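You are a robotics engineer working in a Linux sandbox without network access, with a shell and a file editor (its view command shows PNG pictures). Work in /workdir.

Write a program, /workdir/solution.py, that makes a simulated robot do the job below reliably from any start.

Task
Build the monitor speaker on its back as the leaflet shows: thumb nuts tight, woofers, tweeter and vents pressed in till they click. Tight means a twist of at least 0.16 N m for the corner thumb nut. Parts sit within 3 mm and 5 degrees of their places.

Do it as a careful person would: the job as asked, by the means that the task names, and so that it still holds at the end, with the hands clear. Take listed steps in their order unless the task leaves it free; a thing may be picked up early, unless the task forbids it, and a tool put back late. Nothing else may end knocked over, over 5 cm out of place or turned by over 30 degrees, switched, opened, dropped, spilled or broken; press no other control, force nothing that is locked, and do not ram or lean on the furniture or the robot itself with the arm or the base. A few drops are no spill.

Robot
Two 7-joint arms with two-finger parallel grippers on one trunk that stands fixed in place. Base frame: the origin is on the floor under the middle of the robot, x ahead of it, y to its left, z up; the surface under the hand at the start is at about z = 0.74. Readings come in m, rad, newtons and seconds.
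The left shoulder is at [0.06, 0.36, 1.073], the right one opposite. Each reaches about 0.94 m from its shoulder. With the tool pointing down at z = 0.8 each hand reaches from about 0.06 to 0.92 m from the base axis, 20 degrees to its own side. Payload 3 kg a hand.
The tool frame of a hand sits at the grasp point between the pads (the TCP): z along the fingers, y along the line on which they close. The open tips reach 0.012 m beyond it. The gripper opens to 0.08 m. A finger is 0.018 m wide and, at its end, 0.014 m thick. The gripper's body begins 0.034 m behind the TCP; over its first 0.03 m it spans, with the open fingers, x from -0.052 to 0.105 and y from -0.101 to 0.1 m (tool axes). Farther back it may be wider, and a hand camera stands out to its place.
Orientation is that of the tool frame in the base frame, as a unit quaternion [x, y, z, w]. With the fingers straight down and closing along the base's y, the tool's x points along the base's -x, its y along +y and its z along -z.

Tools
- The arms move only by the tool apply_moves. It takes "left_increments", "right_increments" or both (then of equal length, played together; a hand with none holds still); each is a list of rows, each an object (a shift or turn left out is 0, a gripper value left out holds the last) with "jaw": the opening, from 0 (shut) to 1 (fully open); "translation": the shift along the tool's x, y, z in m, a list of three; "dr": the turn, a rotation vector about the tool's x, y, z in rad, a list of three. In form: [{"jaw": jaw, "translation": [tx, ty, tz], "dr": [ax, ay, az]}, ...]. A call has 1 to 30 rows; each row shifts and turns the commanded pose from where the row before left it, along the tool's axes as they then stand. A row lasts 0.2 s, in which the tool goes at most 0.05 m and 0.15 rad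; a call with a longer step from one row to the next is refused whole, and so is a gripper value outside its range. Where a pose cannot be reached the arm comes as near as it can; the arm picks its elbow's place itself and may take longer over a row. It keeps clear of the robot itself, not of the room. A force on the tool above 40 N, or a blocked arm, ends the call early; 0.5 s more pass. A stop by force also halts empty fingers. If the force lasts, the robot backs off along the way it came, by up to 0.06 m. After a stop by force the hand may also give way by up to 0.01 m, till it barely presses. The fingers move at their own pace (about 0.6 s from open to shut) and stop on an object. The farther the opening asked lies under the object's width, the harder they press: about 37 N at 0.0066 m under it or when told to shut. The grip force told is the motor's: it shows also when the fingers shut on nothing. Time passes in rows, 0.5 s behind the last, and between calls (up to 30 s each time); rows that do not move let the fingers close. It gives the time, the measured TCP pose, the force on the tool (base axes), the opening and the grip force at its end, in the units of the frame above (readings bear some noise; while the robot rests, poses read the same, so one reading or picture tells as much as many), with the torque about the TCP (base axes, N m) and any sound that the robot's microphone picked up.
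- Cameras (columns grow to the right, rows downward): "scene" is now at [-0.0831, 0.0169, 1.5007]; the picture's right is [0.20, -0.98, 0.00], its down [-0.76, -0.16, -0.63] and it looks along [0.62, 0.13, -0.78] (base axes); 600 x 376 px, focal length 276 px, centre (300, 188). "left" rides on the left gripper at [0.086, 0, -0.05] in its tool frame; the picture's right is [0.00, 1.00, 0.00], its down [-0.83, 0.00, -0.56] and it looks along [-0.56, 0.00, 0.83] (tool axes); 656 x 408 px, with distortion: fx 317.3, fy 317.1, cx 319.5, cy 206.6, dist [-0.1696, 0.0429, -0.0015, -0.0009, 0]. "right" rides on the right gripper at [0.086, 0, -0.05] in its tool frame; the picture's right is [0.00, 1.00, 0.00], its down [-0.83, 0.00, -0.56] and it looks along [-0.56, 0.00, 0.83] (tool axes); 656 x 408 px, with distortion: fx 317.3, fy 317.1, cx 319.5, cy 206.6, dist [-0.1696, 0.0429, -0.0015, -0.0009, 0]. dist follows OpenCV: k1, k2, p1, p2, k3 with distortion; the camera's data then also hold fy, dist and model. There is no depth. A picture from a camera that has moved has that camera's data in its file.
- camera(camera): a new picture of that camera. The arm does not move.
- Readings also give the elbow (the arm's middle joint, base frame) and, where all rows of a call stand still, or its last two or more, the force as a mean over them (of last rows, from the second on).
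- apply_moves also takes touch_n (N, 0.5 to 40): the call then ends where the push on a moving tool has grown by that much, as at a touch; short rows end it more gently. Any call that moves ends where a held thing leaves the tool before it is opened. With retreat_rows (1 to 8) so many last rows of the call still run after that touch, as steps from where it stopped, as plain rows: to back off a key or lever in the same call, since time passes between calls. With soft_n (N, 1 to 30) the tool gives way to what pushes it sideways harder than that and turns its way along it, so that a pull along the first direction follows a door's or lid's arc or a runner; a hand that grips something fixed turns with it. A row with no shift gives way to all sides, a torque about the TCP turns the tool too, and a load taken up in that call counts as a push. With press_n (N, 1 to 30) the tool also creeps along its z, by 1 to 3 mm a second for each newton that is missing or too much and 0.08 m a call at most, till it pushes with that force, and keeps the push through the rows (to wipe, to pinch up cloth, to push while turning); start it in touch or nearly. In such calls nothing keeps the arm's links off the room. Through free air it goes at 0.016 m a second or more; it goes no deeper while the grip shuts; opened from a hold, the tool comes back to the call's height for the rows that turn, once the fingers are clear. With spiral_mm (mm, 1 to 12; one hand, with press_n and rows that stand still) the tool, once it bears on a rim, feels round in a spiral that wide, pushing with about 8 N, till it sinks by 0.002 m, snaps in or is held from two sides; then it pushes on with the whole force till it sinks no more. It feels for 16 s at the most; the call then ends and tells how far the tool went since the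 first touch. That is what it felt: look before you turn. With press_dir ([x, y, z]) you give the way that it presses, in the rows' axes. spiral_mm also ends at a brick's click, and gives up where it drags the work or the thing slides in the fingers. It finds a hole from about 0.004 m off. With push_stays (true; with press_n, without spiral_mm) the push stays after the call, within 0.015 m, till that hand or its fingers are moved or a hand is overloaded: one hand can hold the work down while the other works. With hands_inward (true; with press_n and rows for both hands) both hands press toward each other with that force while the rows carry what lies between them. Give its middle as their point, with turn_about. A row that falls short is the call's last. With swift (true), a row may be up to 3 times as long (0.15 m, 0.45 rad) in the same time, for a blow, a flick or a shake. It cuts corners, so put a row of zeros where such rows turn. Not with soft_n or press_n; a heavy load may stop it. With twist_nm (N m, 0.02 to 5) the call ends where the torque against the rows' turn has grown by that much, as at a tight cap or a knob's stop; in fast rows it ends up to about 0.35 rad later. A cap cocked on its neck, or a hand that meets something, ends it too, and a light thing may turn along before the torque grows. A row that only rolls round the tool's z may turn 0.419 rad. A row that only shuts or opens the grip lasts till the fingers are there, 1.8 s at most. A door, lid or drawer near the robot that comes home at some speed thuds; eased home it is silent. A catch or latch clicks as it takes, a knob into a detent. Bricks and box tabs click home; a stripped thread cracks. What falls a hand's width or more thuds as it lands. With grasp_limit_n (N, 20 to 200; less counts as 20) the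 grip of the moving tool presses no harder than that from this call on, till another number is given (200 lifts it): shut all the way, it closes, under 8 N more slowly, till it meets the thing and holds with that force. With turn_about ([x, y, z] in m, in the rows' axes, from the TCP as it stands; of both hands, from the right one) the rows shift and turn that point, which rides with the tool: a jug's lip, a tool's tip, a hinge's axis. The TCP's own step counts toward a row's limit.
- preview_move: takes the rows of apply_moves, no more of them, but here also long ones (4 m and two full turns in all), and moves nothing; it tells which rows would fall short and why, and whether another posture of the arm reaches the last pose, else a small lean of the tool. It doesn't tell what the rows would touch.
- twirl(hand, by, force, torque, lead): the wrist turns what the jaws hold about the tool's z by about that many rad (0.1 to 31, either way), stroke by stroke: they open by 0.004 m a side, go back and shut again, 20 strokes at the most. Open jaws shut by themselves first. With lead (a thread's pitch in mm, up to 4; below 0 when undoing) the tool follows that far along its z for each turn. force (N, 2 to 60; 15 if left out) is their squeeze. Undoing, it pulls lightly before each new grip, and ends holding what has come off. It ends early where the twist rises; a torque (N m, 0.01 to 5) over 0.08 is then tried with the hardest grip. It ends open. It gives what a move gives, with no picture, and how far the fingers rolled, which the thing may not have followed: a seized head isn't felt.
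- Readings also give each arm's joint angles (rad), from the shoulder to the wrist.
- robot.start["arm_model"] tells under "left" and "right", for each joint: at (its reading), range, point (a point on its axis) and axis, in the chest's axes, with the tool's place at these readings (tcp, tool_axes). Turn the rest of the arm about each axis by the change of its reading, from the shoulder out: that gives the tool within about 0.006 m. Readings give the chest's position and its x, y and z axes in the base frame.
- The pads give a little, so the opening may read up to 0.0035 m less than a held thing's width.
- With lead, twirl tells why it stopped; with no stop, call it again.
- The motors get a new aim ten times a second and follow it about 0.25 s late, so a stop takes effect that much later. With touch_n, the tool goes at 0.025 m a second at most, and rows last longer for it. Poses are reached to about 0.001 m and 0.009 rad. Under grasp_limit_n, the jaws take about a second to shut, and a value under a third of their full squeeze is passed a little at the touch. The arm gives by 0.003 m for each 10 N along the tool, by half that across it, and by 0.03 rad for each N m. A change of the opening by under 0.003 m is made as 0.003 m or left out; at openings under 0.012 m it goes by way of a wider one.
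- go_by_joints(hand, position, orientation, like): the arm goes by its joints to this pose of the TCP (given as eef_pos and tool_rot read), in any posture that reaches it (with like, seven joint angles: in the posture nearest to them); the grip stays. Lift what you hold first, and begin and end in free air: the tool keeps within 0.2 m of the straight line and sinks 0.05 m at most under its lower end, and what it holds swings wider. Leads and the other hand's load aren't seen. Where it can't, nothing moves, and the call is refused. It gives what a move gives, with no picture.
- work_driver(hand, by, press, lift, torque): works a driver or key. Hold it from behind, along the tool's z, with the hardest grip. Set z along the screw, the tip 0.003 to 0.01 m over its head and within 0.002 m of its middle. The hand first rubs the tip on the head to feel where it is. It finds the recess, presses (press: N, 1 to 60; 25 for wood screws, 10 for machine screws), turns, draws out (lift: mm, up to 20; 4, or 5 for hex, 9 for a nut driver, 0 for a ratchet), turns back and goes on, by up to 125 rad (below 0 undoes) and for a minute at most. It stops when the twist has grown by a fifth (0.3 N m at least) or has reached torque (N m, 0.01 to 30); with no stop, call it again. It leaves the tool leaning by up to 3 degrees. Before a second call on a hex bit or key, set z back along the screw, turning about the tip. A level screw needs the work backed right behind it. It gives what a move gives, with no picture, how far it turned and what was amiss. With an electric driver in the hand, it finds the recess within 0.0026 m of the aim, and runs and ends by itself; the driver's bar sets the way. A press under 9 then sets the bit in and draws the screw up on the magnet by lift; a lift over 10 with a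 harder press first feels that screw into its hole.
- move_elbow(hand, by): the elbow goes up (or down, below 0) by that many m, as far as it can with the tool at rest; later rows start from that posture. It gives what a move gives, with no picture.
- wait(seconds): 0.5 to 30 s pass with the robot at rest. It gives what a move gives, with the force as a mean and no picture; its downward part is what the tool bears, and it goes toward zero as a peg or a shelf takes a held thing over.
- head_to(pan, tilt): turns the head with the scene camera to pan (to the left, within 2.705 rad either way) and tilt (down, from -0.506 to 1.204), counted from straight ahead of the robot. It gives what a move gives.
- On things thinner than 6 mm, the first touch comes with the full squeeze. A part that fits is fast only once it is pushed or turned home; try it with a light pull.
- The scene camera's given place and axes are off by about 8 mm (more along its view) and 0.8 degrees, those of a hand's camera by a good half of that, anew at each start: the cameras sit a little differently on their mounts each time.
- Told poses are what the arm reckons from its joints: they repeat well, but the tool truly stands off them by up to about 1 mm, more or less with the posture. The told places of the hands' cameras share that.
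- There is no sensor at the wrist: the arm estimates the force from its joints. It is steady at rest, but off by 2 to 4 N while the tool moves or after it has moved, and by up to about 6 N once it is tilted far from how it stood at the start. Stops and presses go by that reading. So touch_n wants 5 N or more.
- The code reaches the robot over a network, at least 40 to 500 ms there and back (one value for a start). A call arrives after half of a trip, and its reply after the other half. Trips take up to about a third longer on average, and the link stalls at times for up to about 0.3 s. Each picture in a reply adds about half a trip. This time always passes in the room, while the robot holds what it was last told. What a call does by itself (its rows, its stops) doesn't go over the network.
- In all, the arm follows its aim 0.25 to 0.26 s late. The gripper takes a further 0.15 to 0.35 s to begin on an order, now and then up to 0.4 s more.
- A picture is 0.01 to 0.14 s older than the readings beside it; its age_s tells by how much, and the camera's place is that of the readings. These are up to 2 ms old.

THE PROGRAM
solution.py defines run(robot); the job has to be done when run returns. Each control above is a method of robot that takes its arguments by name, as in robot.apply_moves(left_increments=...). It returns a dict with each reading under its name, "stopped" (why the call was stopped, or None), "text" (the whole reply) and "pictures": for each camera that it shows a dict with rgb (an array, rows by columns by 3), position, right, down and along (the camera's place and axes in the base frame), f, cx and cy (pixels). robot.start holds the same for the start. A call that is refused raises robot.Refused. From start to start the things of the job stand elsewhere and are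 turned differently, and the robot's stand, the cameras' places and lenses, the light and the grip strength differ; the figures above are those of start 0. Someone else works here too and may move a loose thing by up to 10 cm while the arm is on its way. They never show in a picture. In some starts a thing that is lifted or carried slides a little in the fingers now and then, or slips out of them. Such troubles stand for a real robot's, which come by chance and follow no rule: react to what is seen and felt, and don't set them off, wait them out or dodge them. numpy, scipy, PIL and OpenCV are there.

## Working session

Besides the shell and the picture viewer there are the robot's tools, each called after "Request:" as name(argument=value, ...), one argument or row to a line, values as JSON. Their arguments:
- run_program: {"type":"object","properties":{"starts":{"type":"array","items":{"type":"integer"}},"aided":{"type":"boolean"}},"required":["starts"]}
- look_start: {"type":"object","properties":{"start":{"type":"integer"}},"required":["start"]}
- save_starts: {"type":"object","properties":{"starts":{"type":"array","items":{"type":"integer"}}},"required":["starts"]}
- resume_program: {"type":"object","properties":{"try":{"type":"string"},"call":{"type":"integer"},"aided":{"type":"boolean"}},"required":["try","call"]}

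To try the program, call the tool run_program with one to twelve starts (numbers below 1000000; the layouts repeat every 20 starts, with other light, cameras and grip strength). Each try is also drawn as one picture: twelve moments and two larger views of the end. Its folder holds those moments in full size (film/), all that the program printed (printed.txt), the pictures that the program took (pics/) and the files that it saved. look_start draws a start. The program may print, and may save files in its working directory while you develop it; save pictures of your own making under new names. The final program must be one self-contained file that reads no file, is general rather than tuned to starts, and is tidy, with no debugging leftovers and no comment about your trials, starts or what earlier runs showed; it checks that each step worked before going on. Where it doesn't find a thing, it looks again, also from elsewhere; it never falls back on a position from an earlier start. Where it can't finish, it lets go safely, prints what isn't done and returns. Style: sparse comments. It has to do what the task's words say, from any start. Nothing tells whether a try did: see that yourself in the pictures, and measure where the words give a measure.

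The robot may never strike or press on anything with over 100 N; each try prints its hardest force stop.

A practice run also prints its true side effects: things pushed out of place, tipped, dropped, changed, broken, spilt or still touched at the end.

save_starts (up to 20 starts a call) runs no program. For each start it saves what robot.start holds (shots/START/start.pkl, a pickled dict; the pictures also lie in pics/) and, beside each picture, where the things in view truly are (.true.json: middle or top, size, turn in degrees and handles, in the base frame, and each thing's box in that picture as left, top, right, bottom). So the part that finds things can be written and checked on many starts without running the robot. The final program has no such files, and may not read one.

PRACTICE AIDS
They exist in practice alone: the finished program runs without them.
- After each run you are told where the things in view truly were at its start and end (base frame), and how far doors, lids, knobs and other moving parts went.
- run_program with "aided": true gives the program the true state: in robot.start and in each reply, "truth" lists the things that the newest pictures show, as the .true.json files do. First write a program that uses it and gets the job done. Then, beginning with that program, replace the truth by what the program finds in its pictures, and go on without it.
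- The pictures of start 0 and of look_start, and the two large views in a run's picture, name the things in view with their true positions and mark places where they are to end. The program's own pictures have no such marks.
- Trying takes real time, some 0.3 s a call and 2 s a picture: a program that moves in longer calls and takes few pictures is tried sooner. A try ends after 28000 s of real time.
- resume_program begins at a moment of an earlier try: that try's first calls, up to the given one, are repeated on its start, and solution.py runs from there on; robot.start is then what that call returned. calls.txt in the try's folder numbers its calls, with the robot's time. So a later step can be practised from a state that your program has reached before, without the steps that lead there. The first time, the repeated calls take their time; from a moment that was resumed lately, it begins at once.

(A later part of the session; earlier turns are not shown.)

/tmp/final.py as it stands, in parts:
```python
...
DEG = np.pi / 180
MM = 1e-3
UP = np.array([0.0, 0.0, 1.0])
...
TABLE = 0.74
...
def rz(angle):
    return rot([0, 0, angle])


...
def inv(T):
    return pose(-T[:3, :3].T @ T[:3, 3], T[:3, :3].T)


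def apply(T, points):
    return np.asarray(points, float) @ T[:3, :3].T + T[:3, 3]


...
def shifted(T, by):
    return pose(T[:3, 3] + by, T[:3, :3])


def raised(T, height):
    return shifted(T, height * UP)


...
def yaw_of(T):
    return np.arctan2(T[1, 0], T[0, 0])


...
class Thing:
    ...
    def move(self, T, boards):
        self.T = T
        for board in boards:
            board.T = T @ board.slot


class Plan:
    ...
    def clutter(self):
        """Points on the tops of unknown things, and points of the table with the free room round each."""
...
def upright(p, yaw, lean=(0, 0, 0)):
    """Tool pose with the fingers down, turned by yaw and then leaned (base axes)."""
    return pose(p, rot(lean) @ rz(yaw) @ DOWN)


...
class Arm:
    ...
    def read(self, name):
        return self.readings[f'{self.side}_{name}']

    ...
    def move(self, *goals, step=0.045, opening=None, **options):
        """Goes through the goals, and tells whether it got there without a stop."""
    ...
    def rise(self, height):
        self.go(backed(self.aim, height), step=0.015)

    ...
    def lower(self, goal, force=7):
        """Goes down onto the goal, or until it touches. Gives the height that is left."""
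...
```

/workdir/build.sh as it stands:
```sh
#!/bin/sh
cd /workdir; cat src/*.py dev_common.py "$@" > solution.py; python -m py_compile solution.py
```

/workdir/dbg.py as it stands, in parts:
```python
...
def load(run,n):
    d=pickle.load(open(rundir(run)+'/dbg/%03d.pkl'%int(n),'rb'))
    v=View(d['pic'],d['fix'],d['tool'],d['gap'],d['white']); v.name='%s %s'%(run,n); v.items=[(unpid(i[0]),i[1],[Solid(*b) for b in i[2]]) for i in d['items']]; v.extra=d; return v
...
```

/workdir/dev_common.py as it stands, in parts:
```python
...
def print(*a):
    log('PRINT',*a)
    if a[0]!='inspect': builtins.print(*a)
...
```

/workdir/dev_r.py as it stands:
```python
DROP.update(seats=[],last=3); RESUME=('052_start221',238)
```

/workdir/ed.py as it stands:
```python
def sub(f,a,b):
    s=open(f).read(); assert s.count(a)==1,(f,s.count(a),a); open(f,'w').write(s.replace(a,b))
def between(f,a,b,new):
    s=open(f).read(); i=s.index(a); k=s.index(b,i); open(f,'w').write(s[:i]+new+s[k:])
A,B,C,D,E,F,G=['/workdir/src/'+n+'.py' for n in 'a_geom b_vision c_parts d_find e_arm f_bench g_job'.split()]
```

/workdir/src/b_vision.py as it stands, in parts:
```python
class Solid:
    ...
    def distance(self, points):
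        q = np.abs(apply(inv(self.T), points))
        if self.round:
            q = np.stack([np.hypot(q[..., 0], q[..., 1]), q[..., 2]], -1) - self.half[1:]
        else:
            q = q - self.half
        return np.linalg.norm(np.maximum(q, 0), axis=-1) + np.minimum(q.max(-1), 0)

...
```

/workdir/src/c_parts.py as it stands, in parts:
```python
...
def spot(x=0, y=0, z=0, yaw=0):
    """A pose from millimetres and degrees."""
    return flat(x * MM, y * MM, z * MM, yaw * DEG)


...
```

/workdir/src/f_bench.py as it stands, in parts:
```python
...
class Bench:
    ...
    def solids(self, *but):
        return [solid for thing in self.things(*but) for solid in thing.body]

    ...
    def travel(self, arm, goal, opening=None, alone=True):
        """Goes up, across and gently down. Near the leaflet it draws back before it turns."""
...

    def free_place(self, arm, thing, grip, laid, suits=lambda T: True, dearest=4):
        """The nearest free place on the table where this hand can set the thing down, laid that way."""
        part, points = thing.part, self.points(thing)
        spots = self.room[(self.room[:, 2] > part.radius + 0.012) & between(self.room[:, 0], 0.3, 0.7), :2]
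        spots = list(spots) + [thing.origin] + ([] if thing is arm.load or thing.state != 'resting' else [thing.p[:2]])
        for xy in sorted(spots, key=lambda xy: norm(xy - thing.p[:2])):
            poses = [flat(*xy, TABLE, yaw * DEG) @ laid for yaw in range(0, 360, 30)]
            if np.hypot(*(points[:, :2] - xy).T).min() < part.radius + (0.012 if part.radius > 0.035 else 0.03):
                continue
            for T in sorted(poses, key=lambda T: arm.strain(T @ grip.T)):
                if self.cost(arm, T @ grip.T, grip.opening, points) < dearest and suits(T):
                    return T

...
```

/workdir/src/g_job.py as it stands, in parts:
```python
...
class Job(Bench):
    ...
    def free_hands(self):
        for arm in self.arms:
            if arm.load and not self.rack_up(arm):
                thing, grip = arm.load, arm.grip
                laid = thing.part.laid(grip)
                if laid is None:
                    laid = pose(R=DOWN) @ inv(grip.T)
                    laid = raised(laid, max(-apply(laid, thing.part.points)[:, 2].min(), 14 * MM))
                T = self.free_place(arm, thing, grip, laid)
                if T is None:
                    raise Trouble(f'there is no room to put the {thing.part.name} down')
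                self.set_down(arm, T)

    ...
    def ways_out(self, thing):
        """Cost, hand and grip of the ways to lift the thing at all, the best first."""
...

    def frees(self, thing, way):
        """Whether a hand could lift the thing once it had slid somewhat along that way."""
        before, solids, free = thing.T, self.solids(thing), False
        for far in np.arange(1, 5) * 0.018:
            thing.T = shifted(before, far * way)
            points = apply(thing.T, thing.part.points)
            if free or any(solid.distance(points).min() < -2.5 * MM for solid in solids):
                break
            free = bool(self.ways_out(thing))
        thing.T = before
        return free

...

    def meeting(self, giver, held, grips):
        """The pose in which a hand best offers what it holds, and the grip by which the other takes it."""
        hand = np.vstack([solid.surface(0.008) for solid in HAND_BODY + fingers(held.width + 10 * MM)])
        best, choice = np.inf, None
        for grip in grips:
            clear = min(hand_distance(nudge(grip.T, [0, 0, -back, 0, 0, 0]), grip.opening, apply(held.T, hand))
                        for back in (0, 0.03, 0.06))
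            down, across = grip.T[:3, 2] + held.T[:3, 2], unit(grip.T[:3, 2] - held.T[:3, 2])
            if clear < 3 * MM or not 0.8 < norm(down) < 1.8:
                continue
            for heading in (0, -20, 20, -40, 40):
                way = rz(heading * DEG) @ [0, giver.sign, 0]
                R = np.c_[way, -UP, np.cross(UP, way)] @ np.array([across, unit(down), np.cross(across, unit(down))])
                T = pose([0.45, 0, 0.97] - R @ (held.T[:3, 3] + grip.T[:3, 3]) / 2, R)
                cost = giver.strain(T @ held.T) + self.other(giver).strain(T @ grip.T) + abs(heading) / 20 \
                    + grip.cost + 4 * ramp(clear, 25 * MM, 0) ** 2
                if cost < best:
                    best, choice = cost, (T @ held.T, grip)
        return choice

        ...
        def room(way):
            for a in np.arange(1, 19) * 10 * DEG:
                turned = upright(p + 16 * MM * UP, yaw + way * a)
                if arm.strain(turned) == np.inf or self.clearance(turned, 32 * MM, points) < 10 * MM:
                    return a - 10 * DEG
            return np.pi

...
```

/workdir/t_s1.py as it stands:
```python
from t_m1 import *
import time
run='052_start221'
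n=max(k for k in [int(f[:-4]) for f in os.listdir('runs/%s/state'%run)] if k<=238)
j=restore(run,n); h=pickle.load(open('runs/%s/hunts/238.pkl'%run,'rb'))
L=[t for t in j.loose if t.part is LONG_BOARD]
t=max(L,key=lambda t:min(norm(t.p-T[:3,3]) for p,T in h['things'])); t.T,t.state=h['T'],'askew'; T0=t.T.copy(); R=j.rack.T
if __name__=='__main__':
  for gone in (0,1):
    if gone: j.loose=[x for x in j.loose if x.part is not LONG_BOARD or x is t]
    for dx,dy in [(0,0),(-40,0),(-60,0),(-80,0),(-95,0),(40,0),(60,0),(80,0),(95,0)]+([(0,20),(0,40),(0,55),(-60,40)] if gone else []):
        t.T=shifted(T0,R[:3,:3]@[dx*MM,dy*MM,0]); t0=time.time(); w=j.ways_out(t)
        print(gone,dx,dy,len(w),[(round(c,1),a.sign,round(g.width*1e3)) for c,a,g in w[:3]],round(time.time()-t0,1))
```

```bash
cd /workdir && cut -c1-150 runs/054_start221/log.txt | sed -n '1,12p;20,50p'; cat dbg.py | head -30; ls runs/054_start221/pics | tr '\n' ' '
```

```text
====== 238 long side board [  0. -49.]
-- retrieve long side board 
-- relay long side board 
  #239 534s l x23  [609.4 274.9 928.6] 24.1 [ 0. -0.  1.] g0.0 28N m-0.17 J0.1,-0.0 
  #240 540s l x3 touch=12 [609.8 274.8 798. ] 23.9 [-0.  1.  2.] g0.0 28N m-0.29 J0.1,-0.1 
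  #241 542s l x5 touch=7 [609.8 275.  778.1] 23.9 [-0.  1. -0.] g0.0 28N m-0.09 J0.1,-0.1 
  #242 544s l x1 touch=12 [591.7 314.4 778.3] 23.9 [ 1. -0.  0.] g0.0 28N m-0.20 J0.1,-0.1 
  #243 545s l x3  [591.7 314.7 808.1] 23.9 [ 1.  1. -0.] g0.0 28N m-0.35 J0.1,-0.1 
-- look_for left long side board
  #244 546s l x3  [591.4 315.  929.2] 23.9 [ 1.  1. -0.] g0.0 28N m-0.36 J0.1,-0.0 
  #245 548s l x5  [548.6 372.1 999.6] -0.1 [ 1. -0. -1.] g79.9 0N m-0.44 J0.0,-0.0 
  #247 549s l x3  [549.1 492.1 999. ] -0.1 [ 1.  0. -0.] g79.9 0N m-0.27 J-0.1,-0.1 
-- relay long side board 
  #257 592s l x12  [562.3 523.2 929.7] -66.3 [0. 1. 0.] g0.0 24N m-0.18 J-0.2,0.1 
  #258 598s l x3 touch=12 [562.2 521.9 797.5] -66.3 [0. 1. 0.] g0.0 24N m-0.18 J-0.2,0.2 
  #259 600s l x5 touch=7 [562.7 522.3 777.3] -66.3 [0. 0. 0.] g0.0 25N m-0.36 J-0.1,0.2 
  #260 602s l x1 touch=12 [521.9 504.8 778. ] -66.3 [ 1.  1. -0.] g0.0 24N m-0.16 J-0.1,0.2 
  #261 603s l x3  [521.6 505.  808. ] -66.5 [ 0.  1. -1.] g0.0 25N m-0.33 J-0.2,0.2 
-- look_for left long side board
  #262 604s l x3  [521.6 505.5 928.7] -66.4 [ 0. -0. -1.] g0.0 24N m-0.33 J-0.2,0.0 
  #263 607s l x11  [450.3 329.1 999.6] -0.2 [ 1. -0. -0.] g79.7 0N m-0.17 J0.0,0.0 
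  #265 608s l x3  [451.3 449.3 998.8] -0.5 [ 1.  1. -1.] g79.7 0N m-0.24 J-0.1,-0.1 
-- hunt left long side board  
  #267 611s l x8  [441.9 344.4 999.6] 48.8 [-0. -0.  0.] g79.7 0N m-0.21 J0.1,0.1 
  #269 613s l x9  [425.6 410.8 998.9] -21.5 [ 0. -1. -2.] g79.7 0N m-0.17 J-0.2,-0.1 
  #271 616s l x9  [482.6 449.2 999.4] -91.6 [ 1. -1. -1.] g79.7 0N m-0.16 J-0.5,-0.2 
  #273 618s l x9  [538.5 408.5 998.9] -161.6 [-1. -0.  0.] g79.7 0N m-0.18 J-0.6,-0.1 
  #274 619s l move_elbow by=0.3 [538.4 408.5 999.2] -161.4 [-0. -0.  0.] g79.7 0N m-0.19 J-0.6,-0.1 
PRINT hunt #275 long side board 6 merit 0.46 [507. 351. 782.] tilt 6 None
-- retrieve long side board 
-- pick left long side board 
  #276 652s l x14  [568.  278.8 929.8] -58.0 [ 0. -1. -1.] g39.7 0N m-0.28 J-0.4,0.2 
  #277 653s l x1 touch=12 [567.8 279.3 919.2] -58.1 [ 0.  1. -1.] g39.7 0N m-0.20 J-0.4,0.2 
  #278 658s l x3 touch=12 [559.8 273.8 825.2] -58.1 [ 0. -1.  1.] g39.7 0N m-0.34 J-0.4,0.4 
  #279 658s l x1  [559.9 273.7 825.3] -58.1 [ 0. -1.  0.] g39.7 0N m-0.34 J-0.4,0.4 
  #280 659s l x1  [559.9 273.7 825.3] -58.1 [ 0. -1.  0.] g39.7 0N m-0.34 J-0.4,0.4 
  #281 660s l x1  [560.7 274.9 825.2] -58.1 [-0. -1. -0.] g39.7 0N m-0.30 J-0.4,0.4 
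  #282 661s l x4 touch=8 [558.1 274.  805.3] -57.6 [ 0. -0. -0.] g39.7 0N m-0.07 J-0.3,0.4 
  #283 662s l x1 grasp=200 [558.6 273.8 805.6] -57.7 [ 1. -0.  0.] g5.5 36N m-0.19 J-0.3,0.4 
  #284 663s l x2  [561.3 275.6 835.2] -57.7 [ 0.  1. -1.] g5.5 36N m-0.12 J-0.4,0.3 
-- hand_over left  
  #285 665s l x5  [ 561.6  275.8 1035.7] -57.6 [ 0. -0. -1.] g5.5 36N m-0.24 J-0.4,0.1 
  #286 668s l x10  [ 451.    14.5 1035.1] -89.9 [-1. -1. -1.] g5.5 36N m-0.12 J-0.4,1.1 
from lib import *
ALLSEATS=[s for st in STEPS for s in st]
def unpid(p):
    if isinstance(p,str): return globals()[p]
    if p[0]=='pad': return Pad(*p[1])
    if p[0]=='speaker': return Speaker([ALLSEATS[i] for i in p[1]])
    r=Rack([]); r.solids=[Solid(*b) for b in p[1]]; return r
def rundir(run): return glob.glob('/workdir/runs/%s*'%run)[0]
def load(run,n):
    d=pickle.load(open(rundir(run)+'/dbg/%03d.pkl'%int(n),'rb'))
    v=View(d['pic'],d['fix'],d['tool'],d['gap'],d['white']); v.name='%s %s'%(run,n); v.items=[(unpid(i[0]),i[1],[Solid(*b) for b in i[2]]) for i in d['items']]; v.extra=d; return v
if __name__=='__main__':
    # dbg.py run cols scale [run/]n[r][:crop] ...
    ims=[]
    if os.path.exists('v/a.png'): os.remove('v/a.png')
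    for a in sys.argv[4:]:
        n,*c=a.split(':'); crop=None; run=sys.argv[1]
        if '/' in n: run,n=n.split('/')
        v=load(run,n.rstrip('r'))
        if c: crop=eval(c[0])
        ims.append(label(draw(v,[] if n.endswith('r') else v.items,crop,float(sys.argv[3])),v.name))
    sheet(ims,int(sys.argv[2]))
276_left.json 276_left.png 285_left.json 285_left.png 287_left.json 287_left.png 289_left.json 289_left.png 291_left.json 291_left.png 293_left.json 293_left.png 295_left.json 295_left.png 304_left.json 304_left.png 306_left.json 306_left.png 308_left.json 308_left.png 310_left.json 310_left.png 312_left.json 312_left.png 315_left.json 315_left.png 331_right.json 331_right.png 345_left.json 345_left.png 
```

```bash
cd /workdir && ls runs/054_start221/hunts; sed -n 55,64p src/b_vision.py; cat > t_s2.py <<'E'
from t_s1 import *
h=pickle.load(open('runs/054_start221/hunts/256.pkl','rb')); t.T=h['T']; print((inv(R)@t.T@spot(z=35))[:3,3]*1e3, yaw_of(inv(R)@t.T)/DEG)
for k in range(4):
    way=rz(yaw_of(t.T)+k*90*DEG).T[0]; print(way, (R[:3,:3].T@way).round(2), j.frees(t,way))
    for far in (0,.018,.036,.054,.072):
        p=apply(shifted(t.T,far*way),t.part.points); print('   ',far,round(min(s.distance(p).min() for s in j.solids(t))*1e3,1))
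E
./build.sh; python t_s2.py
```

```text
256.pkl
275.pkl
    return [part for s in (-1, 1) for part in (
        box(-9, 9, s * g, s * (g + 14), -8, 12),
        box(-10, 10, s * (g + 7), s * (g + 19), -20, -8),
        box(-11, 11, s * (g + 7), s * (g + 27), -38, -20))]


HAND_BODY = [box(-21, 21, -101, 101, -50, -36), box(-29, 29, -102, 102, -105, -50),
             box(-52, -30, -21, 21, -90, -44), box(66, 105, -13, 13, -72, -34),
             box(28, 70, -6, 6, -100, -60), drum(50, -270, -105)]

[-37.02  -7.87  28.43] 0.023560201328962405
[ 0.4  -0.91  0.  ] [1. 0. 0.] False
    0 -1.4
    0.018 -1.5
    0.036 -1.5
    0.054 -1.5
    0.072 -1.5
[0.91 0.4  0.  ] [-0.  1.  0.] False
    0 -1.4
    0.018 -3.0
    0.036 -2.5
    0.054 -2.0
    0.072 -1.5
[-0.4   0.91  0.  ] [-1. -0.  0.] True
    0 -1.4
    0.018 -1.4
    0.036 -1.4
    0.054 -1.3
    0.072 -1.3
[-0.91 -0.4   0.  ] [ 0. -1.  0.] True
    0 -1.4
    0.018 -1.5
    0.036 -2.0
    0.054 -2.5
    0.072 -3.0
```

```bash
cd /workdir && python - <<'E'
from ed import *
s=open(G).read()
i=s.index("    def frees(self, thing, way):"); k=s.index("    def meeting(self")
new='''    def slide(self, thing, way):
        """How far the thing can slide along that way, and whether a hand could then lift it."""
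        before, points, steps = thing.T, apply(raised(thing.T, 2 * MM), thing.part.points), np.arange(0, 75, 3) * MM
        inside = np.array([[(solid.distance(points + far * way) < -1.4 * MM).sum() for far in steps]
                           for solid in self.solids(thing)]).sum(0)
        steps, frees = steps[np.maximum.accumulate(inside) < inside[0] + 6], False
        for far in steps[6::6]:
            thing.T = shifted(before, far * way)
            frees = frees or bool(self.ways_out(thing))
        thing.T = before
        return steps[-1], frees

    def shove(self, thing):
        """Pushes a thing that lies hemmed in some way toward where there is more room."""
        own, points, pushes = apply(thing.T, thing.part.points), self.points(thing), []
        level, yaws = max(own[:, 2].min(), TABLE) + 2.2 * MM, yaw_of(thing.T) + np.arange(0, 360, 15) * DEG
        walls = KDTree(np.vstack([points[points[:, 2] > level], self.clutter[::4]])[:, :2])
        for way, across in (rz(yaw).T[:2] for yaw in yaws[::6]):
            run, frees = self.slide(thing, way)
            for side in np.linspace((own @ across).min() + 8 * MM, (own @ across).max() - 8 * MM, 5 * (run > 0.02)):
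                strip = own[np.abs(own @ across - side) < 8 * MM]
                before, after = (walls.query(strip[:, :2] + far * way[:2])[0].clip(0, 0.07) ** 0.5 for far in (0, 0.04))
                touch = [*(side * across + (strip @ way).min() * way)[:2], level + 12 * MM]
                pushes.append((frees + after.mean() - before.mean(), way, touch - 0.022 * way, touch + 0.022 * way))
        for gain, way, start, end in sorted(pushes, key=lambda push: -push[0]):
            if gain > 0 and walls.query(start[:2])[0] > 12 * MM and between(end[0], 0.3, 0.78):
                ways = [(self.cost(arm, upright(start, yaw), 0, np.vstack([own, points]))
                         + self.cost(arm, upright(end, yaw), 0, points), yaw, arm) for arm in self.arms for yaw in yaws]
                cost, yaw, arm = min(ways, key=lambda way: way[0])
                if cost < np.inf:
                    self.travel(arm, upright(start + 20 * MM * UP, yaw), 1 * MM)
                    if arm.lower(upright(start, yaw)) < 2.5 * MM and arm.move(upright(end, yaw), touch_n=12):
                        thing.T = shifted(thing.T, 0.036 * way)
                    return arm.rise(30 * MM)

'''
open(G,'w').write(s[:i]+new+s[k:])
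E
./build.sh; cat > t_s2.py <<'E'
from t_s1 import *
for T in (T0,pickle.load(open('runs/054_start221/hunts/256.pkl','rb'))['T']):
  t.T=T
  for k in range(4):
    way=rz(yaw_of(t.T)+k*90*DEG).T[0]; print((R[:3,:3].T@way).round(2), j.slide(t,way))
E
python t_s2.py; ./build.sh dev_drop.py dev_r.py; sed -n '/def finish/,$p' src/g_job.py; cut -c1-150 runs/054_start221/log.txt | sed -n '50,90p'
```

```text
[-1. -0.  0.] (np.float64(0.07200000000000001), True)
[ 0. -1.  0.] (np.float64(0.0), False)
[1. 0. 0.] (np.float64(0.07200000000000001), False)
[-0.  1.  0.] (np.float64(0.015), False)
[1. 0. 0.] (np.float64(0.07200000000000001), False)
[-0.  1.  0.] (np.float64(0.015), False)
[-1. -0.  0.] (np.float64(0.07200000000000001), True)
[ 0. -1.  0.] (np.float64(0.0), False)
    def finish(self):
        try:
            self.free_hands()
        except Trouble as trouble:
            print(f'could not put down what was held: {trouble}')
        for arm in self.arms:
            with suppress(Trouble):
                self.park(arm)


def run(robot):
    job = Job(robot)
    try:
        job.build()
    except Exception as trouble:
        print(f'stopped: {trouble}')
    job.finish()
    faults = job.faults + [f'a {seat.part.name} is not fitted' for seat in SEATS if seat not in job.filled]
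    print('not done: ' + '; '.join(faults) if faults else 'the speaker is built')
  #286 668s l x10  [ 451.    14.5 1035.1] -89.9 [-1. -1. -1.] g5.5 36N m-0.12 J-0.4,1.1 
  #287 670s l x2 touch=12 [451.6  14.7 984.4] -89.9 [-0. -2. -0.] g5.5 36N m0.00 J-0.4,1.3 
  #288 674s r x17  [ 450.4  -63.7 1005.9] 90.1 [-1. -1.  2.] g40.0 0N m0.00 J0.2,1.2 
  #289 676s r x2 touch=10 [450.7 -31.5 974.3] 89.9 [-0. -1.  2.] g40.0 0N m0.26 J0.2,1.3 
 held 13 long side board [-9.4  0.  -5.5] [ 1.5  9.6 -0.4] 0.70 n125
  #291 678s r x2 touch=8 [449.6 -11.4 963.4] 88.5 [-1. -1.  2.] g40.0 0N m0.20 J0.2,1.6 
  #292 679s r x1 touch=8 [449.8 -11.4 962.9] 88.5 [-0. -1.  2.] g40.0 0N m0.27 J0.2,1.6 
  #293 681s r x1 grasp=200 [450.4 -11.4 962.7] 88.6 [ 1. -1.  2.] g5.3 36N m0.37 J0.2,1.6 
  #294 682s l x1  [450.5  14.9 984.2] -89.6 [-1. -2.  0.] g15.5 0N m-0.08 J-0.4,1.3 
  #295 683s l x3  [ 451.3   50.5 1019.4] -89.6 [ 0. -2. -1.] g15.5 0N m-0.16 J-0.4,1.1 
  #296 687s l x17  [ 300.4  600.4 1051.6] -0.1 [-0. -0. -0.] g15.5 0N m-0.23 J-0.4,-0.3 
-- hand_over right  
  #297 688s r x2  [ 448.7  -11.9 1007.9] 88.5 [-1. -2.  2.] g5.3 36N m0.23 J0.2,1.5 
  #298 689s r x2  [ 449.8  -49.1 1007.9] 90.2 [-1. -0.  2.] g5.3 35N m0.16 J0.2,1.2 
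  #299 690s r x1 touch=12 [448.9 -48.8 986.1] 90.2 [0. 0. 3.] g5.3 36N m0.39 J0.2,1.3 
  #300 694s l x17  [ 448.6   99.9 1003.5] -89.9 [-0. -1. -0.] g23.5 0N m-0.19 J-0.6,1.0 
  #301 695s l move_elbow by=0.3 [ 449.    98.9 1003.4] -89.8 [-1. -1. -1.] g23.5 0N m-0.21 J-0.6,1.1 
  #302 697s l x2 touch=10 [449.3  67.8 971.7] -89.8 [-0. -2. -0.] g23.5 0N m-0.11 J-0.5,1.2 
 held 14 long side board [ 4.4 -0.5 -2. ] [-0.3  4.3  0.4] 0.46 n58
  #304 699s l x1 touch=8 [449.   49.9 954.1] -89.8 [ 0. -0. -0.] g23.5 0N m-0.19 J-0.5,1.3 
  #305 700s l x1 touch=8 [449.   50.  954.2] -89.8 [ 0. -0. -0.] g23.5 0N m-0.18 J-0.5,1.3 
  #306 701s l x1 grasp=200 [449.   50.  954.1] -89.8 [ 0. -0. -0.] g0.0 29N m-0.18 J-0.5,1.3 
  #307 702s l x1  [449.   50.  954.1] -89.8 [ 0. -0. -0.] g24.0 0N m-0.19 J-0.5,1.3 
  #308 704s l x3  [448.7  85.4 989.5] -89.8 [-1. -1. -0.] g24.0 0N m0.01 J-0.5,1.1 
PRINT long side board: the fingers missed the long side board
PRINT long side board: there is no room to put the long side board down
PRINT long side board: there is no room to put the long side board down
PRINT long side board: there is no room to put the long side board down
PRINT long side board: there is no room to put the long side board down
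PRINT long side board: there is no room to put the long side board down
PRINT long side board: there is no room to put the long side board down
PRINT long side board: there is no room to put the long side board down
PRINT stopped: there is no room to put the long side board down
PRINT could not put down what was held: there is no room to put the long side board down
  #309 708s l x17  [ 300.7  600.5 1051.6] 0.1 [ 0.  0. -0.] g24.0 0N m-0.18 J-0.4,-0.3 
  #310 709s r x2  [ 449.1  -48.7 1051. ] 90.0 [ 1. -1.  1.] g5.3 36N m0.28 J0.2,1.1 
  #311 713s r x17  [ 300.4 -599.6 1051.5] 0.3 [ 1.  1. -0.] g5.2 36N m0.01 J-0.0,-0.0 
  #312 713s r x1 touch=12 [ 300.2 -599.3 1050.5] 0.3 [2. 1. 1.] g5.2 36N m0.08 J-0.0,-0.0 
PRINT not done: a long side board is not fitted; a long side board is not fitted; a short side board is not fitted; a short side board is not fitted; 
real 208
```

```bash
cd /workdir && python - <<'E'
from ed import *
sub(G,'''                T = self.free_place(arm, thing, grip, laid)
                if T is None:
''','''                places = (self.free_place(arm, thing, grip, laid, dearest=4 / need, need=need) for need in (1, 0.6, 0.3))
                T = next((T for T in places if T is not None), None)
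                if T is None:
''')
sub(F,'''suits=lambda T: True, dearest=4):
        """The nearest free place on the table where this hand can set the thing down, laid that way."""
        part, points = thing.part, self.points(thing)
        spots = self.room[(self.room[:, 2] > part.radius + 0.012)''','''suits=lambda T: True, dearest=4, need=1):
        """The nearest free place on the table where this hand can set the thing down, laid that way."""
        radius, points = need * thing.part.radius, self.points(thing)
        spots = self.room[(self.room[:, 2] > radius + 0.012)''')
sub(F,"< part.radius + (0.012 if part.radius > 0.035 else 0.03):","< radius + (0.012 if radius > 0.035 else 0.03):")
E
awk 'length>120{print FILENAME": "FNR}' src/*.py; ./build.sh dev_drop.py dev_r.py
```

```text
src/g_job.py: 48
```

Request:
resume_program(
  try="052_start221",
  call=238,
)

```text
start 221: the program ran to its end; ended at 762 s after 104 calls; force stops 0; side effects: none; picture: runs/055_start221/film.png
truly, at the start (base frame, m): speaker frame middle [0.623, 0.115, 0.792], turned -92.0 degrees; crossover board middle [0.49, -0.041, 0.75], turned -168.0 degrees; damping pad middle [0.409, 0.465, 0.755], turned -172.0 degrees; damping pad middle [0.414, 0.367, 0.755], turned -94.0 degrees; long side board middle [0.568, 0.387, 0.783], turned -66.0 degrees; long side board middle [0.609, 0.406, 0.783], turned -66.0 degrees; short side board middle [0.503, 0.423, 0.783], turned -66.0 degrees; short side board middle [0.55, 0.316, 0.783], turned -66.0 degrees; front baffle middle [0.457, 0.13, 0.758], turned -90.0 degrees; corner thumb nut middle [0.412, -0.183, 0.747], turned -137.0 degrees; corner thumb nut middle [0.45, -0.295, 0.747], turned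 -77.0 degrees; corner thumb nut middle [0.384, -0.118, 0.747], turned -84.0 degrees; corner thumb nut middle [0.452, -0.114, 0.747], turned 20.0 degrees; tweeter middle [0.736, -0.181, 0.752], turned 55.0 degrees; bass vent middle [0.663, -0.229, 0.751], turned -112.0 degrees; bass vent middle [0.567, -0.237, 0.751], turned -135.0 degrees
truly, at the end (base frame, m): speaker frame middle [0.623, 0.115, 0.792], turned -92.0 degrees; crossover board middle [0.623, 0.116, 0.764], turned 88.0 degrees; damping pad middle [0.625, 0.178, 0.769], turned 88.0 degrees; damping pad middle [0.622, 0.054, 0.769], turned -91.0 degrees; long side board middle [0.672, 0.114, 0.789], turned -92.0 degrees; long side board middle [0.609, 0.406, 0.783], turned -66.0 degrees; short side board middle [0.501, 0.421, 0.783], turned -66.0 degrees; short side board middle [0.548, 0.315, 0.783], turned -66.0 degrees; front baffle middle [0.457, 0.13, 0.758], turned -90.0 degrees; corner thumb nut middle [0.412, -0.183, 0.747], turned -137.0 degrees; corner thumb nut middle [0.45, -0.295, 0.747], turned -77.0 degrees; corner thumb nut middle [0.384, -0.118, 0.747], turned -84.0 degrees; corner thumb nut middle [0.452, -0.114, 0.747], turned 20.0 degrees; tweeter middle [0.736, -0.181, 0.752], turned 55.0 degrees; bass vent middle [0.663, -0.229, 0.751], turned -112.0 degrees; bass vent middle [0.567, -0.237, 0.751], turned -135.0 degrees
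```

```bash
cd /workdir && grep -v "^  #" runs/055_start221/log.txt | cut -c1-170 | head -70
```

```text
====== 238 long side board [  0. -49.]
-- retrieve long side board 
-- relay long side board 
-- look_for left long side board
-- hunt left long side board  
PRINT hunt #256 long side board 6 merit 0.56 [546. 417. 768.] tilt 89 None
-- retrieve long side board 
-- relay long side board 
-- look_for left long side board
-- hunt left long side board  
PRINT hunt #276 long side board 6 merit 0.47 [532. 451. 769.] tilt 88 None
-- retrieve long side board 
-- pick left long side board 
-- hand_over left  
 held 13 long side board [ 0.7  0.7 -1. ] [2.9 0.5 0.5] 0.89 n134
-- hand_over right  
 held 14 long side board [ 0.7 -0.2 -0. ] [-0.1  1.3  0.1] 0.89 n109
-- approach left 
 loc 15 speaker frame [-0.55 -0.67 -1.93] [ 0.    0.   -0.03] 0.73 n186
-- watch left 
 loc 16 speaker frame [1.17 1.18 1.91] [ 0.    0.   -0.67] 0.68 n517
 held 16 long side board [-3.6 -0.2 -0.9] [ 0.2  1.7 -0. ] 0.79 n183
   -> [115.96 110.55] [ -1.5 -49.2 127.3] [ -2.5  -0.3 179.8]
 loc 17 speaker frame [ 0.32  0.6  -1.02] [ 0.    0.   -0.06] 0.71 n175
-- watch left 
 loc 18 speaker frame [1.02 0.8  0.85] [ 0.    0.   -0.62] 0.67 n481
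 held 18 long side board [ 0.2 -0.2 -1.7] [ 0.2 -0.1  0.1] 0.82 n168
   -> [78.79 78.59] [ -0.6 -48.2  92.7] [ -0.1  -0.3 179.9]
-- sway_down left   
   -> True [ -0.4 -48.4  79.1] [  -0.5   -0.4 -179.9]
-- watch left 
 loc 19 speaker frame [1.04 0.86 0.84] [ 0.    0.   -0.58] 0.66 n455
 held 19 long side board [ 0.  -0.3  0.3] [ 0.3 -0.2  0.1] 0.85 n154
   -> [63.99 65.69] [ -0.6 -47.8  78.8] [  -0.8    0.1 -180. ]
PRINT stopped: end of test
PRINT not done: a long side board is not fitted; a short side board is not fitted; a short side board is not fitted; a front baffle is not fitted; a thumb nut is not fitt
real 242
```

```bash
cd /workdir && python - <<'E'
from ed import *
sub(G,'''                places = (self.free_place(arm, thing, grip, laid, dearest=4 / need, need=need) for need in (1, 0.6, 0.3))
''','''                places = (self.free_place(arm, thing, grip, laid, dearest=4 / k, need=k) for k in (1, 0.6, 0.3))
''')
E
awk 'length>120{print FILENAME": "FNR}' src/*.py; python t_lint.py | grep -v "unused arg"; rm -rf src_bak_055; cp -r src src_bak_055; echo "DROP.update(seats=[3,4,5,6],last=6)" > dev_r.py; ./build.sh dev_drop.py dev_r.py; cat sumd.sh
```

```text
#!/bin/sh
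for r in runs/$1*; do echo $r; grep -n "PRINT\|^======\|^-- \(survey\|relay\|hand_over\)\|Traceback" $r/log.txt | grep -v "inspect\|slipped out" | sed 's/array//; s/PRINT //; s/  */ /g; s/====== \([0-9]*\) \([a-z ]*\).*/\n@\1 \2/; s/^[0-9]*://; s/-- \([a-z_]*\).*/\1/; s/hunt \(#[0-9]*\) [a-z ]*/\1 v/; s/merit //; s/not done.*/NOT DONE/' | tr '\n' ';' | sed 's/;;/\n/g'; echo; done
```

Request:
run_program(
  starts=[201,203,205,207,210,214],
)

```text
start 201: the program ran to its end; ended at 845 s after 344 calls; force stops 0; side effects: none; picture: runs/056_start201/film.png
truly, at the start (base frame, m): speaker frame middle [0.623, 0.116, 0.792], turned -92.0 degrees; crossover board middle [0.49, -0.04, 0.75], turned -168.0 degrees; damping pad middle [0.409, 0.466, 0.755], turned -172.0 degrees; damping pad middle [0.414, 0.367, 0.755], turned -94.0 degrees; long side board middle [0.567, 0.388, 0.783], turned -66.0 degrees; long side board middle [0.609, 0.406, 0.783], turned -66.0 degrees; short side board middle [0.503, 0.423, 0.783], turned -66.0 degrees; short side board middle [0.549, 0.317, 0.783], turned -66.0 degrees; front baffle middle [0.457, 0.13, 0.758], turned -90.0 degrees; corner thumb nut middle [0.412, -0.183, 0.747], turned -137.0 degrees; corner thumb nut middle [0.45, -0.295, 0.747], turned -77.0 degrees; corner thumb nut middle [0.384, -0.118, 0.747], turned -84.0 degrees; corner thumb nut middle [0.452, -0.113, 0.747], turned 20.0 degrees; tweeter middle [0.736, -0.18, 0.752], turned 55.0 degrees; bass vent middle [0.663, -0.229, 0.751], turned -112.0 degrees; bass vent middle [0.567, -0.236, 0.751], turned -135.0 degrees
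truly, at the end (base frame, m): speaker frame middle [0.623, 0.116, 0.792], turned -92.0 degrees; crossover board middle [0.623, 0.115, 0.764], turned 88.0 degrees; damping pad middle [0.621, 0.055, 0.769], turned 88.0 degrees; damping pad middle [0.626, 0.178, 0.769], turned -92.0 degrees; long side board middle [0.672, 0.114, 0.789], turned -92.0 degrees; long side board middle [0.569, 0.423, 0.769], turned -69.0 degrees; short side board middle [0.503, 0.423, 0.783], turned -66.0 degrees; short side board middle [0.549, 0.317, 0.783], turned -66.0 degrees; front baffle middle [0.457, 0.13, 0.758], turned -90.0 degrees; corner thumb nut middle [0.412, -0.183, 0.747], turned -137.0 degrees; corner thumb nut middle [0.45, -0.295, 0.747], turned -77.0 degrees; corner thumb nut middle [0.384, -0.118, 0.747], turned -84.0 degrees; corner thumb nut middle [0.452, -0.113, 0.747], turned 20.0 degrees; tweeter middle [0.736, -0.18, 0.752], turned 55.0 degrees; bass vent middle [0.663, -0.229, 0.751], turned -112.0 degrees; bass vent middle [0.567, -0.236, 0.751], turned -135.0 degrees
GIVEN UP long side board

start 203: the program ran to its end; ended at 1043 s after 404 calls; force stops 0; side effects: none; picture: runs/056_start203/film.png
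truly, at the start (base frame, m): speaker frame middle [0.634, 0.0, 0.792], turned -4.0 degrees; crossover board middle [0.412, -0.199, 0.75], turned 103.0 degrees; damping pad middle [0.454, 0.18, 0.755], turned -23.0 degrees; damping pad middle [0.62, 0.136, 0.755], turned 25.0 degrees; long side board middle [0.638, 0.301, 0.783], turned -83.0 degrees; long side board middle [0.683, 0.306, 0.783], turned -83.0 degrees; short side board middle [0.586, 0.352, 0.783], turned -83.0 degrees; short side board middle [0.601, 0.237, 0.783], turned -83.0 degrees; front baffle middle [0.434, -0.014, 0.758], turned -89.0 degrees; corner thumb nut middle [0.431, -0.29, 0.747], turned 92.0 degrees; corner thumb nut middle [0.333, -0.009, 0.747], turned -166.0 degrees; corner thumb nut middle [0.65, -0.342, 0.747], turned -86.0 degrees; corner thumb nut middle [0.333, -0.22, 0.747], turned -8.0 degrees; tweeter middle [0.348, -0.296, 0.752], turned -135.0 degrees; bass vent middle [0.322, -0.113, 0.751], turned 168.0 degrees; bass vent middle [0.707, -0.165, 0.751], turned 179.0 degrees
truly, at the end (base frame, m): speaker frame middle [0.634, -0.001, 0.792], turned -3.0 degrees; crossover board middle [0.634, -0.001, 0.764], turned 177.0 degrees; damping pad middle [0.695, -0.003, 0.769], turned -3.0 degrees; damping pad middle [0.572, 0.002, 0.769], turned -3.0 degrees; long side board middle [0.631, -0.05, 0.789], turned -4.0 degrees; long side board middle [0.637, 0.048, 0.789], turned -3.0 degrees; short side board middle [0.586, 0.352, 0.783], turned -83.0 degrees; short side board middle [0.737, -0.007, 0.789], turned -94.0 degrees; front baffle middle [0.434, -0.014, 0.758], turned -89.0 degrees; corner thumb nut middle [0.431, -0.29, 0.747], turned 92.0 degrees; corner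 thumb nut middle [0.333, -0.009, 0.747], turned -166.0 degrees; corner thumb nut middle [0.65, -0.342, 0.747], turned -86.0 degrees; corner thumb nut middle [0.333, -0.22, 0.747], turned -8.0 degrees; tweeter middle [0.348, -0.296, 0.752], turned -135.0 degrees; bass vent middle [0.322, -0.113, 0.751], turned 168.0 degrees; bass vent middle [0.707, -0.165, 0.751], turned 179.0 degrees
GIVEN UP short side board

start 205: the program ran to its end; ended at 840 s after 398 calls; force stops 0; side effects: none; picture: runs/056_start205/film.png
truly, at the start (base frame, m): speaker frame middle [0.653, 0.181, 0.792], turned -87.0 degrees; crossover board middle [0.453, 0.001, 0.75], turned 23.0 degrees; damping pad middle [0.797, 0.342, 0.755], turned -120.0 degrees; damping pad middle [0.467, 0.389, 0.755], turned -38.0 degrees; long side board middle [0.653, 0.43, 0.783], turned -81.0 degrees; long side board middle [0.697, 0.437, 0.783], turned -81.0 degrees; short side board middle [0.599, 0.48, 0.783], turned -81.0 degrees; short side board middle [0.617, 0.365, 0.783], turned -81.0 degrees; front baffle middle [0.507, 0.18, 0.758], turned -90.0 degrees; corner thumb nut middle [0.567, 0.007, 0.747], turned 179.0 degrees; corner thumb nut middle [0.769, 0.022, 0.747], turned 67.0 degrees; corner thumb nut middle [0.746, -0.049, 0.747], turned 56.0 degrees; corner thumb nut middle [0.44, -0.111, 0.747], turned 21.0 degrees; tweeter middle [0.774, 0.221, 0.752], turned 33.0 degrees; bass vent middle [0.48, -0.192, 0.751], turned -84.0 degrees; bass vent middle [0.546, -0.105, 0.751], turned 116.0 degrees
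truly, at the end (base frame, m): speaker frame middle [0.653, 0.181, 0.792], turned -87.0 degrees; crossover board middle [0.653, 0.181, 0.764], turned 93.0 degrees; damping pad middle [0.65, 0.244, 0.769], turned 93.0 degrees; damping pad middle [0.657, 0.119, 0.769], turned -87.0 degrees; long side board middle [0.604, 0.179, 0.789], turned -87.0 degrees; long side board middle [0.701, 0.183, 0.789], turned -87.0 degrees; short side board middle [0.648, 0.285, 0.789], turned 3.0 degrees; short side board middle [0.659, 0.077, 0.789], turned 3.0 degrees; front baffle middle [0.507, 0.18, 0.758], turned -90.0 degrees; corner thumb nut middle [0.567, 0.007, 0.747], turned 179.0 degrees; corner thumb nut middle [0.68, -0.1, 0.747], turned 65.0 degrees; corner thumb nut middle [0.746, -0.049, 0.747], turned 56.0 degrees; corner thumb nut middle [0.44, -0.111, 0.747], turned 21.0 degrees; tweeter middle [0.774, 0.221, 0.752], turned 33.0 degrees; bass vent middle [0.48, -0.192, 0.751], turned -84.0 degrees; bass vent middle [0.546, -0.105, 0.751], turned 116.0 degrees

start 207: the program ran to its end; ended at 1028 s after 457 calls; force stops 0; side effects: none; picture: runs/056_start207/film.png
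truly, at the start (base frame, m): speaker frame middle [0.677, -0.041, 0.792], turned 121.0 degrees; crossover board middle [0.459, -0.166, 0.75], turned -78.0 degrees; damping pad middle [0.384, 0.273, 0.755], turned -59.0 degrees; damping pad middle [0.522, 0.257, 0.755], turned 23.0 degrees; long side board middle [0.654, 0.221, 0.783], turned -84.0 degrees; long side board middle [0.699, 0.225, 0.783], turned -84.0 degrees; short side board middle [0.604, 0.274, 0.783], turned -84.0 degrees; short side board middle [0.615, 0.159, 0.783], turned -84.0 degrees; front baffle middle [0.462, 0.011, 0.758], turned -105.0 degrees; corner thumb nut middle [0.643, -0.224, 0.747], turned 167.0 degrees; corner thumb nut middle [0.511, -0.263, 0.747], turned 31.0 degrees; corner thumb nut middle [0.479, -0.324, 0.747], turned 6.0 degrees; corner thumb nut middle [0.685, -0.384, 0.747], turned 155.0 degrees; tweeter middle [0.585, -0.215, 0.752], turned 62.0 degrees; bass vent middle [0.516, -0.468, 0.751], turned 98.0 degrees; bass vent middle [0.392, -0.269, 0.751], turned -48.0 degrees
truly, at the end (base frame, m):

start 210: the program ran to its end; ended at 894 s after 426 calls; force stops 0; side effects: none; picture: runs/056_start210/film.png
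truly, at the start (base frame, m): speaker frame middle [0.624, 0.191, 0.792], turned -153.0 degrees; crossover board middle [0.417, -0.09, 0.75], turned 86.0 degrees; damping pad middle [0.424, 0.488, 0.755], turned 56.0 degrees; damping pad middle [0.368, 0.372, 0.755], turned -149.0 degrees; long side board middle [0.614, 0.435, 0.783], turned -79.0 degrees; long side board middle [0.659, 0.444, 0.783], turned -79.0 degrees; short side board middle [0.559, 0.483, 0.783], turned -79.0 degrees; short side board middle [0.582, 0.369, 0.783], turned -79.0 degrees; front baffle middle [0.411, 0.178, 0.758], turned -86.0 degrees; corner thumb nut middle [0.624, -0.218, 0.747], turned -47.0 degrees; corner thumb nut middle [0.333, -0.051, 0.747], turned 164.0 degrees; corner thumb nut middle [0.484, -0.235, 0.747], turned -89.0 degrees; corner thumb nut middle [0.389, -0.255, 0.747], turned 134.0 degrees; tweeter middle [0.364, 0.011, 0.752], turned -70.0 degrees; bass vent middle [0.602, -0.001, 0.751], turned -97.0 degrees; bass vent middle [0.375, -0.173, 0.751], turned 6.0 degrees
truly, at the end (base frame, m):

start 214: the program ran to its end; ended at 1051 s after 473 calls; force stops 0; side effects: none; picture: runs/056_start214/film.png
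truly, at the start (base frame, m): speaker frame middle [0.573, 0.149, 0.792], turned -16.0 degrees; crossover board middle [0.415, -0.309, 0.75], turned 174.0 degrees; damping pad middle [0.39, 0.472, 0.755], turned 65.0 degrees; damping pad middle [0.439, 0.36, 0.755], turned -90.0 degrees; long side board middle [0.575, 0.363, 0.783], turned -94.0 degrees; long side board middle [0.62, 0.36, 0.783], turned -94.0 degrees; short side board middle [0.534, 0.424, 0.783], turned -94.0 degrees; short side board middle [0.526, 0.308, 0.783], turned -94.0 degrees; front baffle middle [0.357, 0.13, 0.758], turned -90.0 degrees; corner thumb nut middle [0.449, 0.007, 0.747], turned 31.0 degrees; corner thumb nut middle [0.37, -0.021, 0.747], turned -63.0 degrees; corner thumb nut middle [0.477, -0.067, 0.747], turned -48.0 degrees; corner thumb nut middle [0.547, -0.138, 0.747], turned -174.0 degrees; tweeter middle [0.656, -0.102, 0.752], turned 35.0 degrees; bass vent middle [0.302, -0.115, 0.751], turned -117.0 degrees; bass vent middle [0.371, -0.119, 0.751], turned -175.0 degrees
truly, at the end (base frame, m): speaker frame middle [0.573, 0.149, 0.792], turned -16.0 degrees; crossover board middle [0.573, 0.149, 0.764], turned -16.0 degrees; damping pad middle [0.634, 0.13, 0.769], turned 164.0 degrees; damping pad middle [0.514, 0.166, 0.769], turned -16.0 degrees; long side board middle [0.586, 0.196, 0.789], turned -16.0 degrees; long side board middle [0.56, 0.102, 0.789], turned -16.0 degrees; short side board middle [0.697, 0.318, 0.743], turned 57.0 degrees; short side board middle [0.529, 0.311, 0.783], turned -93.0 degrees; front baffle middle [0.357, 0.13, 0.758], turned -90.0 degrees; corner thumb nut middle [0.449, 0.007, 0.747], turned 31.0 degrees; corner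 thumb nut middle [0.37, -0.021, 0.747], turned -63.0 degrees; corner thumb nut middle [0.477, -0.067, 0.747], turned -48.0 degrees; corner thumb nut middle [0.547, -0.138, 0.747], turned -174.0 degrees; tweeter middle [0.656, -0.102, 0.752], turned 35.0 degrees; bass vent middle [0.302, -0.115, 0.751], turned -117.0 degrees; bass vent middle [0.371, -0.119, 0.751], turned -175.0 degrees
GIVEN UP short side board
```

```bash
cd /workdir && ./sumd.sh 056 | cut -c1-900
```

```text
runs/056_start201
;@41 crossover board 
@70 damping pad 
@91 damping pad 
@113 long side board ;drop;#144 v6 0.83 [672. 115. 789.] tilt 0 None
@174 long side board ;drop;#199 v6 0.54 [579. 391. 769.] tilt 89 None;relay;#220 v6 0.58 [570. 423. 767.] tilt 89 None;relay;#238 v6 0.55 [570. 423. 768.] tilt 88 None;relay;#254 v6 0.55 [570. 423. 767.] tilt 88 None;relay;#272 v6 0.55 [570. 423. 768.] tilt 88 None;relay;#290 v6 0.56 [570. 423. 768.] tilt 88 None;relay;#307 v6 0.55 [570. 423. 768.] tilt 88 None;relay;#325 v6 0.52 [570. 423. 767.] tilt 88 None;relay;#340 v6 0.54 [570. 423. 768.] tilt 88 None;relay;long side board: no long side board was found within reach;stopped: no long side board was found within reach;NOT DONE;
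runs/056_start203
;@45 crossover board 
@69 damping pad 
@96 damping pad 
@121 long side board ;drop;#145 v6 0.56 [684. 307. 782.] tilt 2 None
@168 long side board ;drop;#194 v6 0.24 [613. 289. 763.] tilt 83 None;#202 v6 0.33 [616. 290. 764.] tilt 87 None;survey;#223 v8 0.24 [695. 298. 789.] tilt 43 None;#236 v6 0.52 [682. 297. 800.] tilt 0 None
@271 short side board ;drop;#303 v6 0.59 [737. -5. 789.] tilt 0 None;relay;#315 v6 0.61 [737. -6. 788.] tilt 0 None;relay;#327 v6 0.65 [737. -6. 790.] tilt 0 None;relay;#339 v6 0.56 [737. -6. 789.] tilt 0 None;relay;#351 v6 0.65 [737. -7. 789.] tilt 1 None;relay;#363 v6 0.65 [737. -6. 789.] tilt 1 None;relay;#375 v6 0.66 [737. -6. 789.] tilt 0 None;relay;#387 v6 0.53 [737. -6. 788.] tilt 0 None;relay;#399 v6 0.56 [737. -6. 789.] tilt 1 None;relay;short side board: no short side board was found within reach;stopped: no short side board was found within reach;NOT DONE;
runs/056_start205
;@40 crossover board 
@66 damping pad 
@95 damping pad ;relay;#122 v6 0.69 [500. 481. 755.] tilt 1 None;relay
@164 long side board ;drop;#197 v6 0.87 [702. 185. 788.] tilt 0 None
@220 long side board ;drop;#252 v6 0.79 [604. 178. 788.] tilt 0 None
@278 short side board ;drop;#304 v6 0.65 [653. 97. 816.] tilt 23 None
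@334 short side board ;drop;#360 v6 0.50 [600. 480. 782.] tilt 1 None;stopped: end of test;NOT DONE;
runs/056_start207
;@39 crossover board 
@66 damping pad 
@86 damping pad 
@114 long side board ;drop;#140 v6 0.65 [716. 71. 792.] tilt 30 None
@168 long side board ;drop;#194 v6 0.68 [679. 149. 777.] tilt 63 None
@231 short side board ;survey;drop;#285 v6 0.30 [596. 151. 769.] tilt 88 None;#293 v6 0.23 [596. 151. 766.] tilt 85 None;survey;#312 v8 0.57 [566. 143. 767.] tilt 88 None;#331 v6 0.71 [566. 143. 767.] tilt 88 None;hand_over;hand_over
@385 short side board ;drop;#418 v6 0.73 [606. 40. 789.] tilt 0 None;stopped: end of test;NOT DONE;
runs/056_start210
;@41 crossover board 
@65 damping pad 
@84 damping pad 
@108 long side board ;drop;#137 v6 0.58 [614. 435. 782.] tilt 0 None
@166 long side board ;drop;#197 v6 0.64 [631. 385. 769.] tilt 90 None;hand_over;hand_over
@254 short side board ;drop;#278 v6 0.53 [639. 364. 768.] tilt 90 None;relay;#296 v6 0.66 [661. 363. 769.] tilt 89 None;relay;#316 v6 0.69 [674. 342. 769.] tilt 89 None;hand_over;hand_over
@364 short side board ;drop;#389 v6 0.60 [558. 499. 782.] tilt 1 None;stopped: end of test;NOT DONE;
runs/056_start214
;@44 crossover board 
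@84 damping pad 
@106 damping pad ;damping pad: it does not sit right;relay
@179 long side board ;drop;#202 v6 0.74 [567. 181. 808.] tilt 41 None
@229 long side board ;#254 v6 0.37 [578. 363. 787.] tilt 1 None;#265 v6 0.56 [578. 363. 782.] tilt 2 None;drop;#305 v6 0.59 [575. 364. 782.] tilt 1 None
@336 short side board ;drop;#366 v6 0.72 [696. 319. 742.] tilt 89 None;relay;#381 v6 0.58 [697. 319. 742.] tilt 88 None;relay;#395 v6 0.67 [697. 319. 742.] tilt 90 None;relay;#407 v6 0.70 [697. 319. 742.] tilt 89 None;relay;#417 v5 0.72 [697. 319. 742.] tilt 89 None;relay;#429 v6 0.67 [697. 319. 742.] tilt 90 None;relay;#443 v6 0.67 [697. 319. 742.] tilt 90 None;relay;#457 v5 0.78 [697. 319. 743.] tilt 89 None;relay;#468 v5 0.76 [697. 319. 742.] tilt 90 None;relay;short side board: no short side board was found within reach;stopped: no short side board was found within reach;NOT DONE;
```

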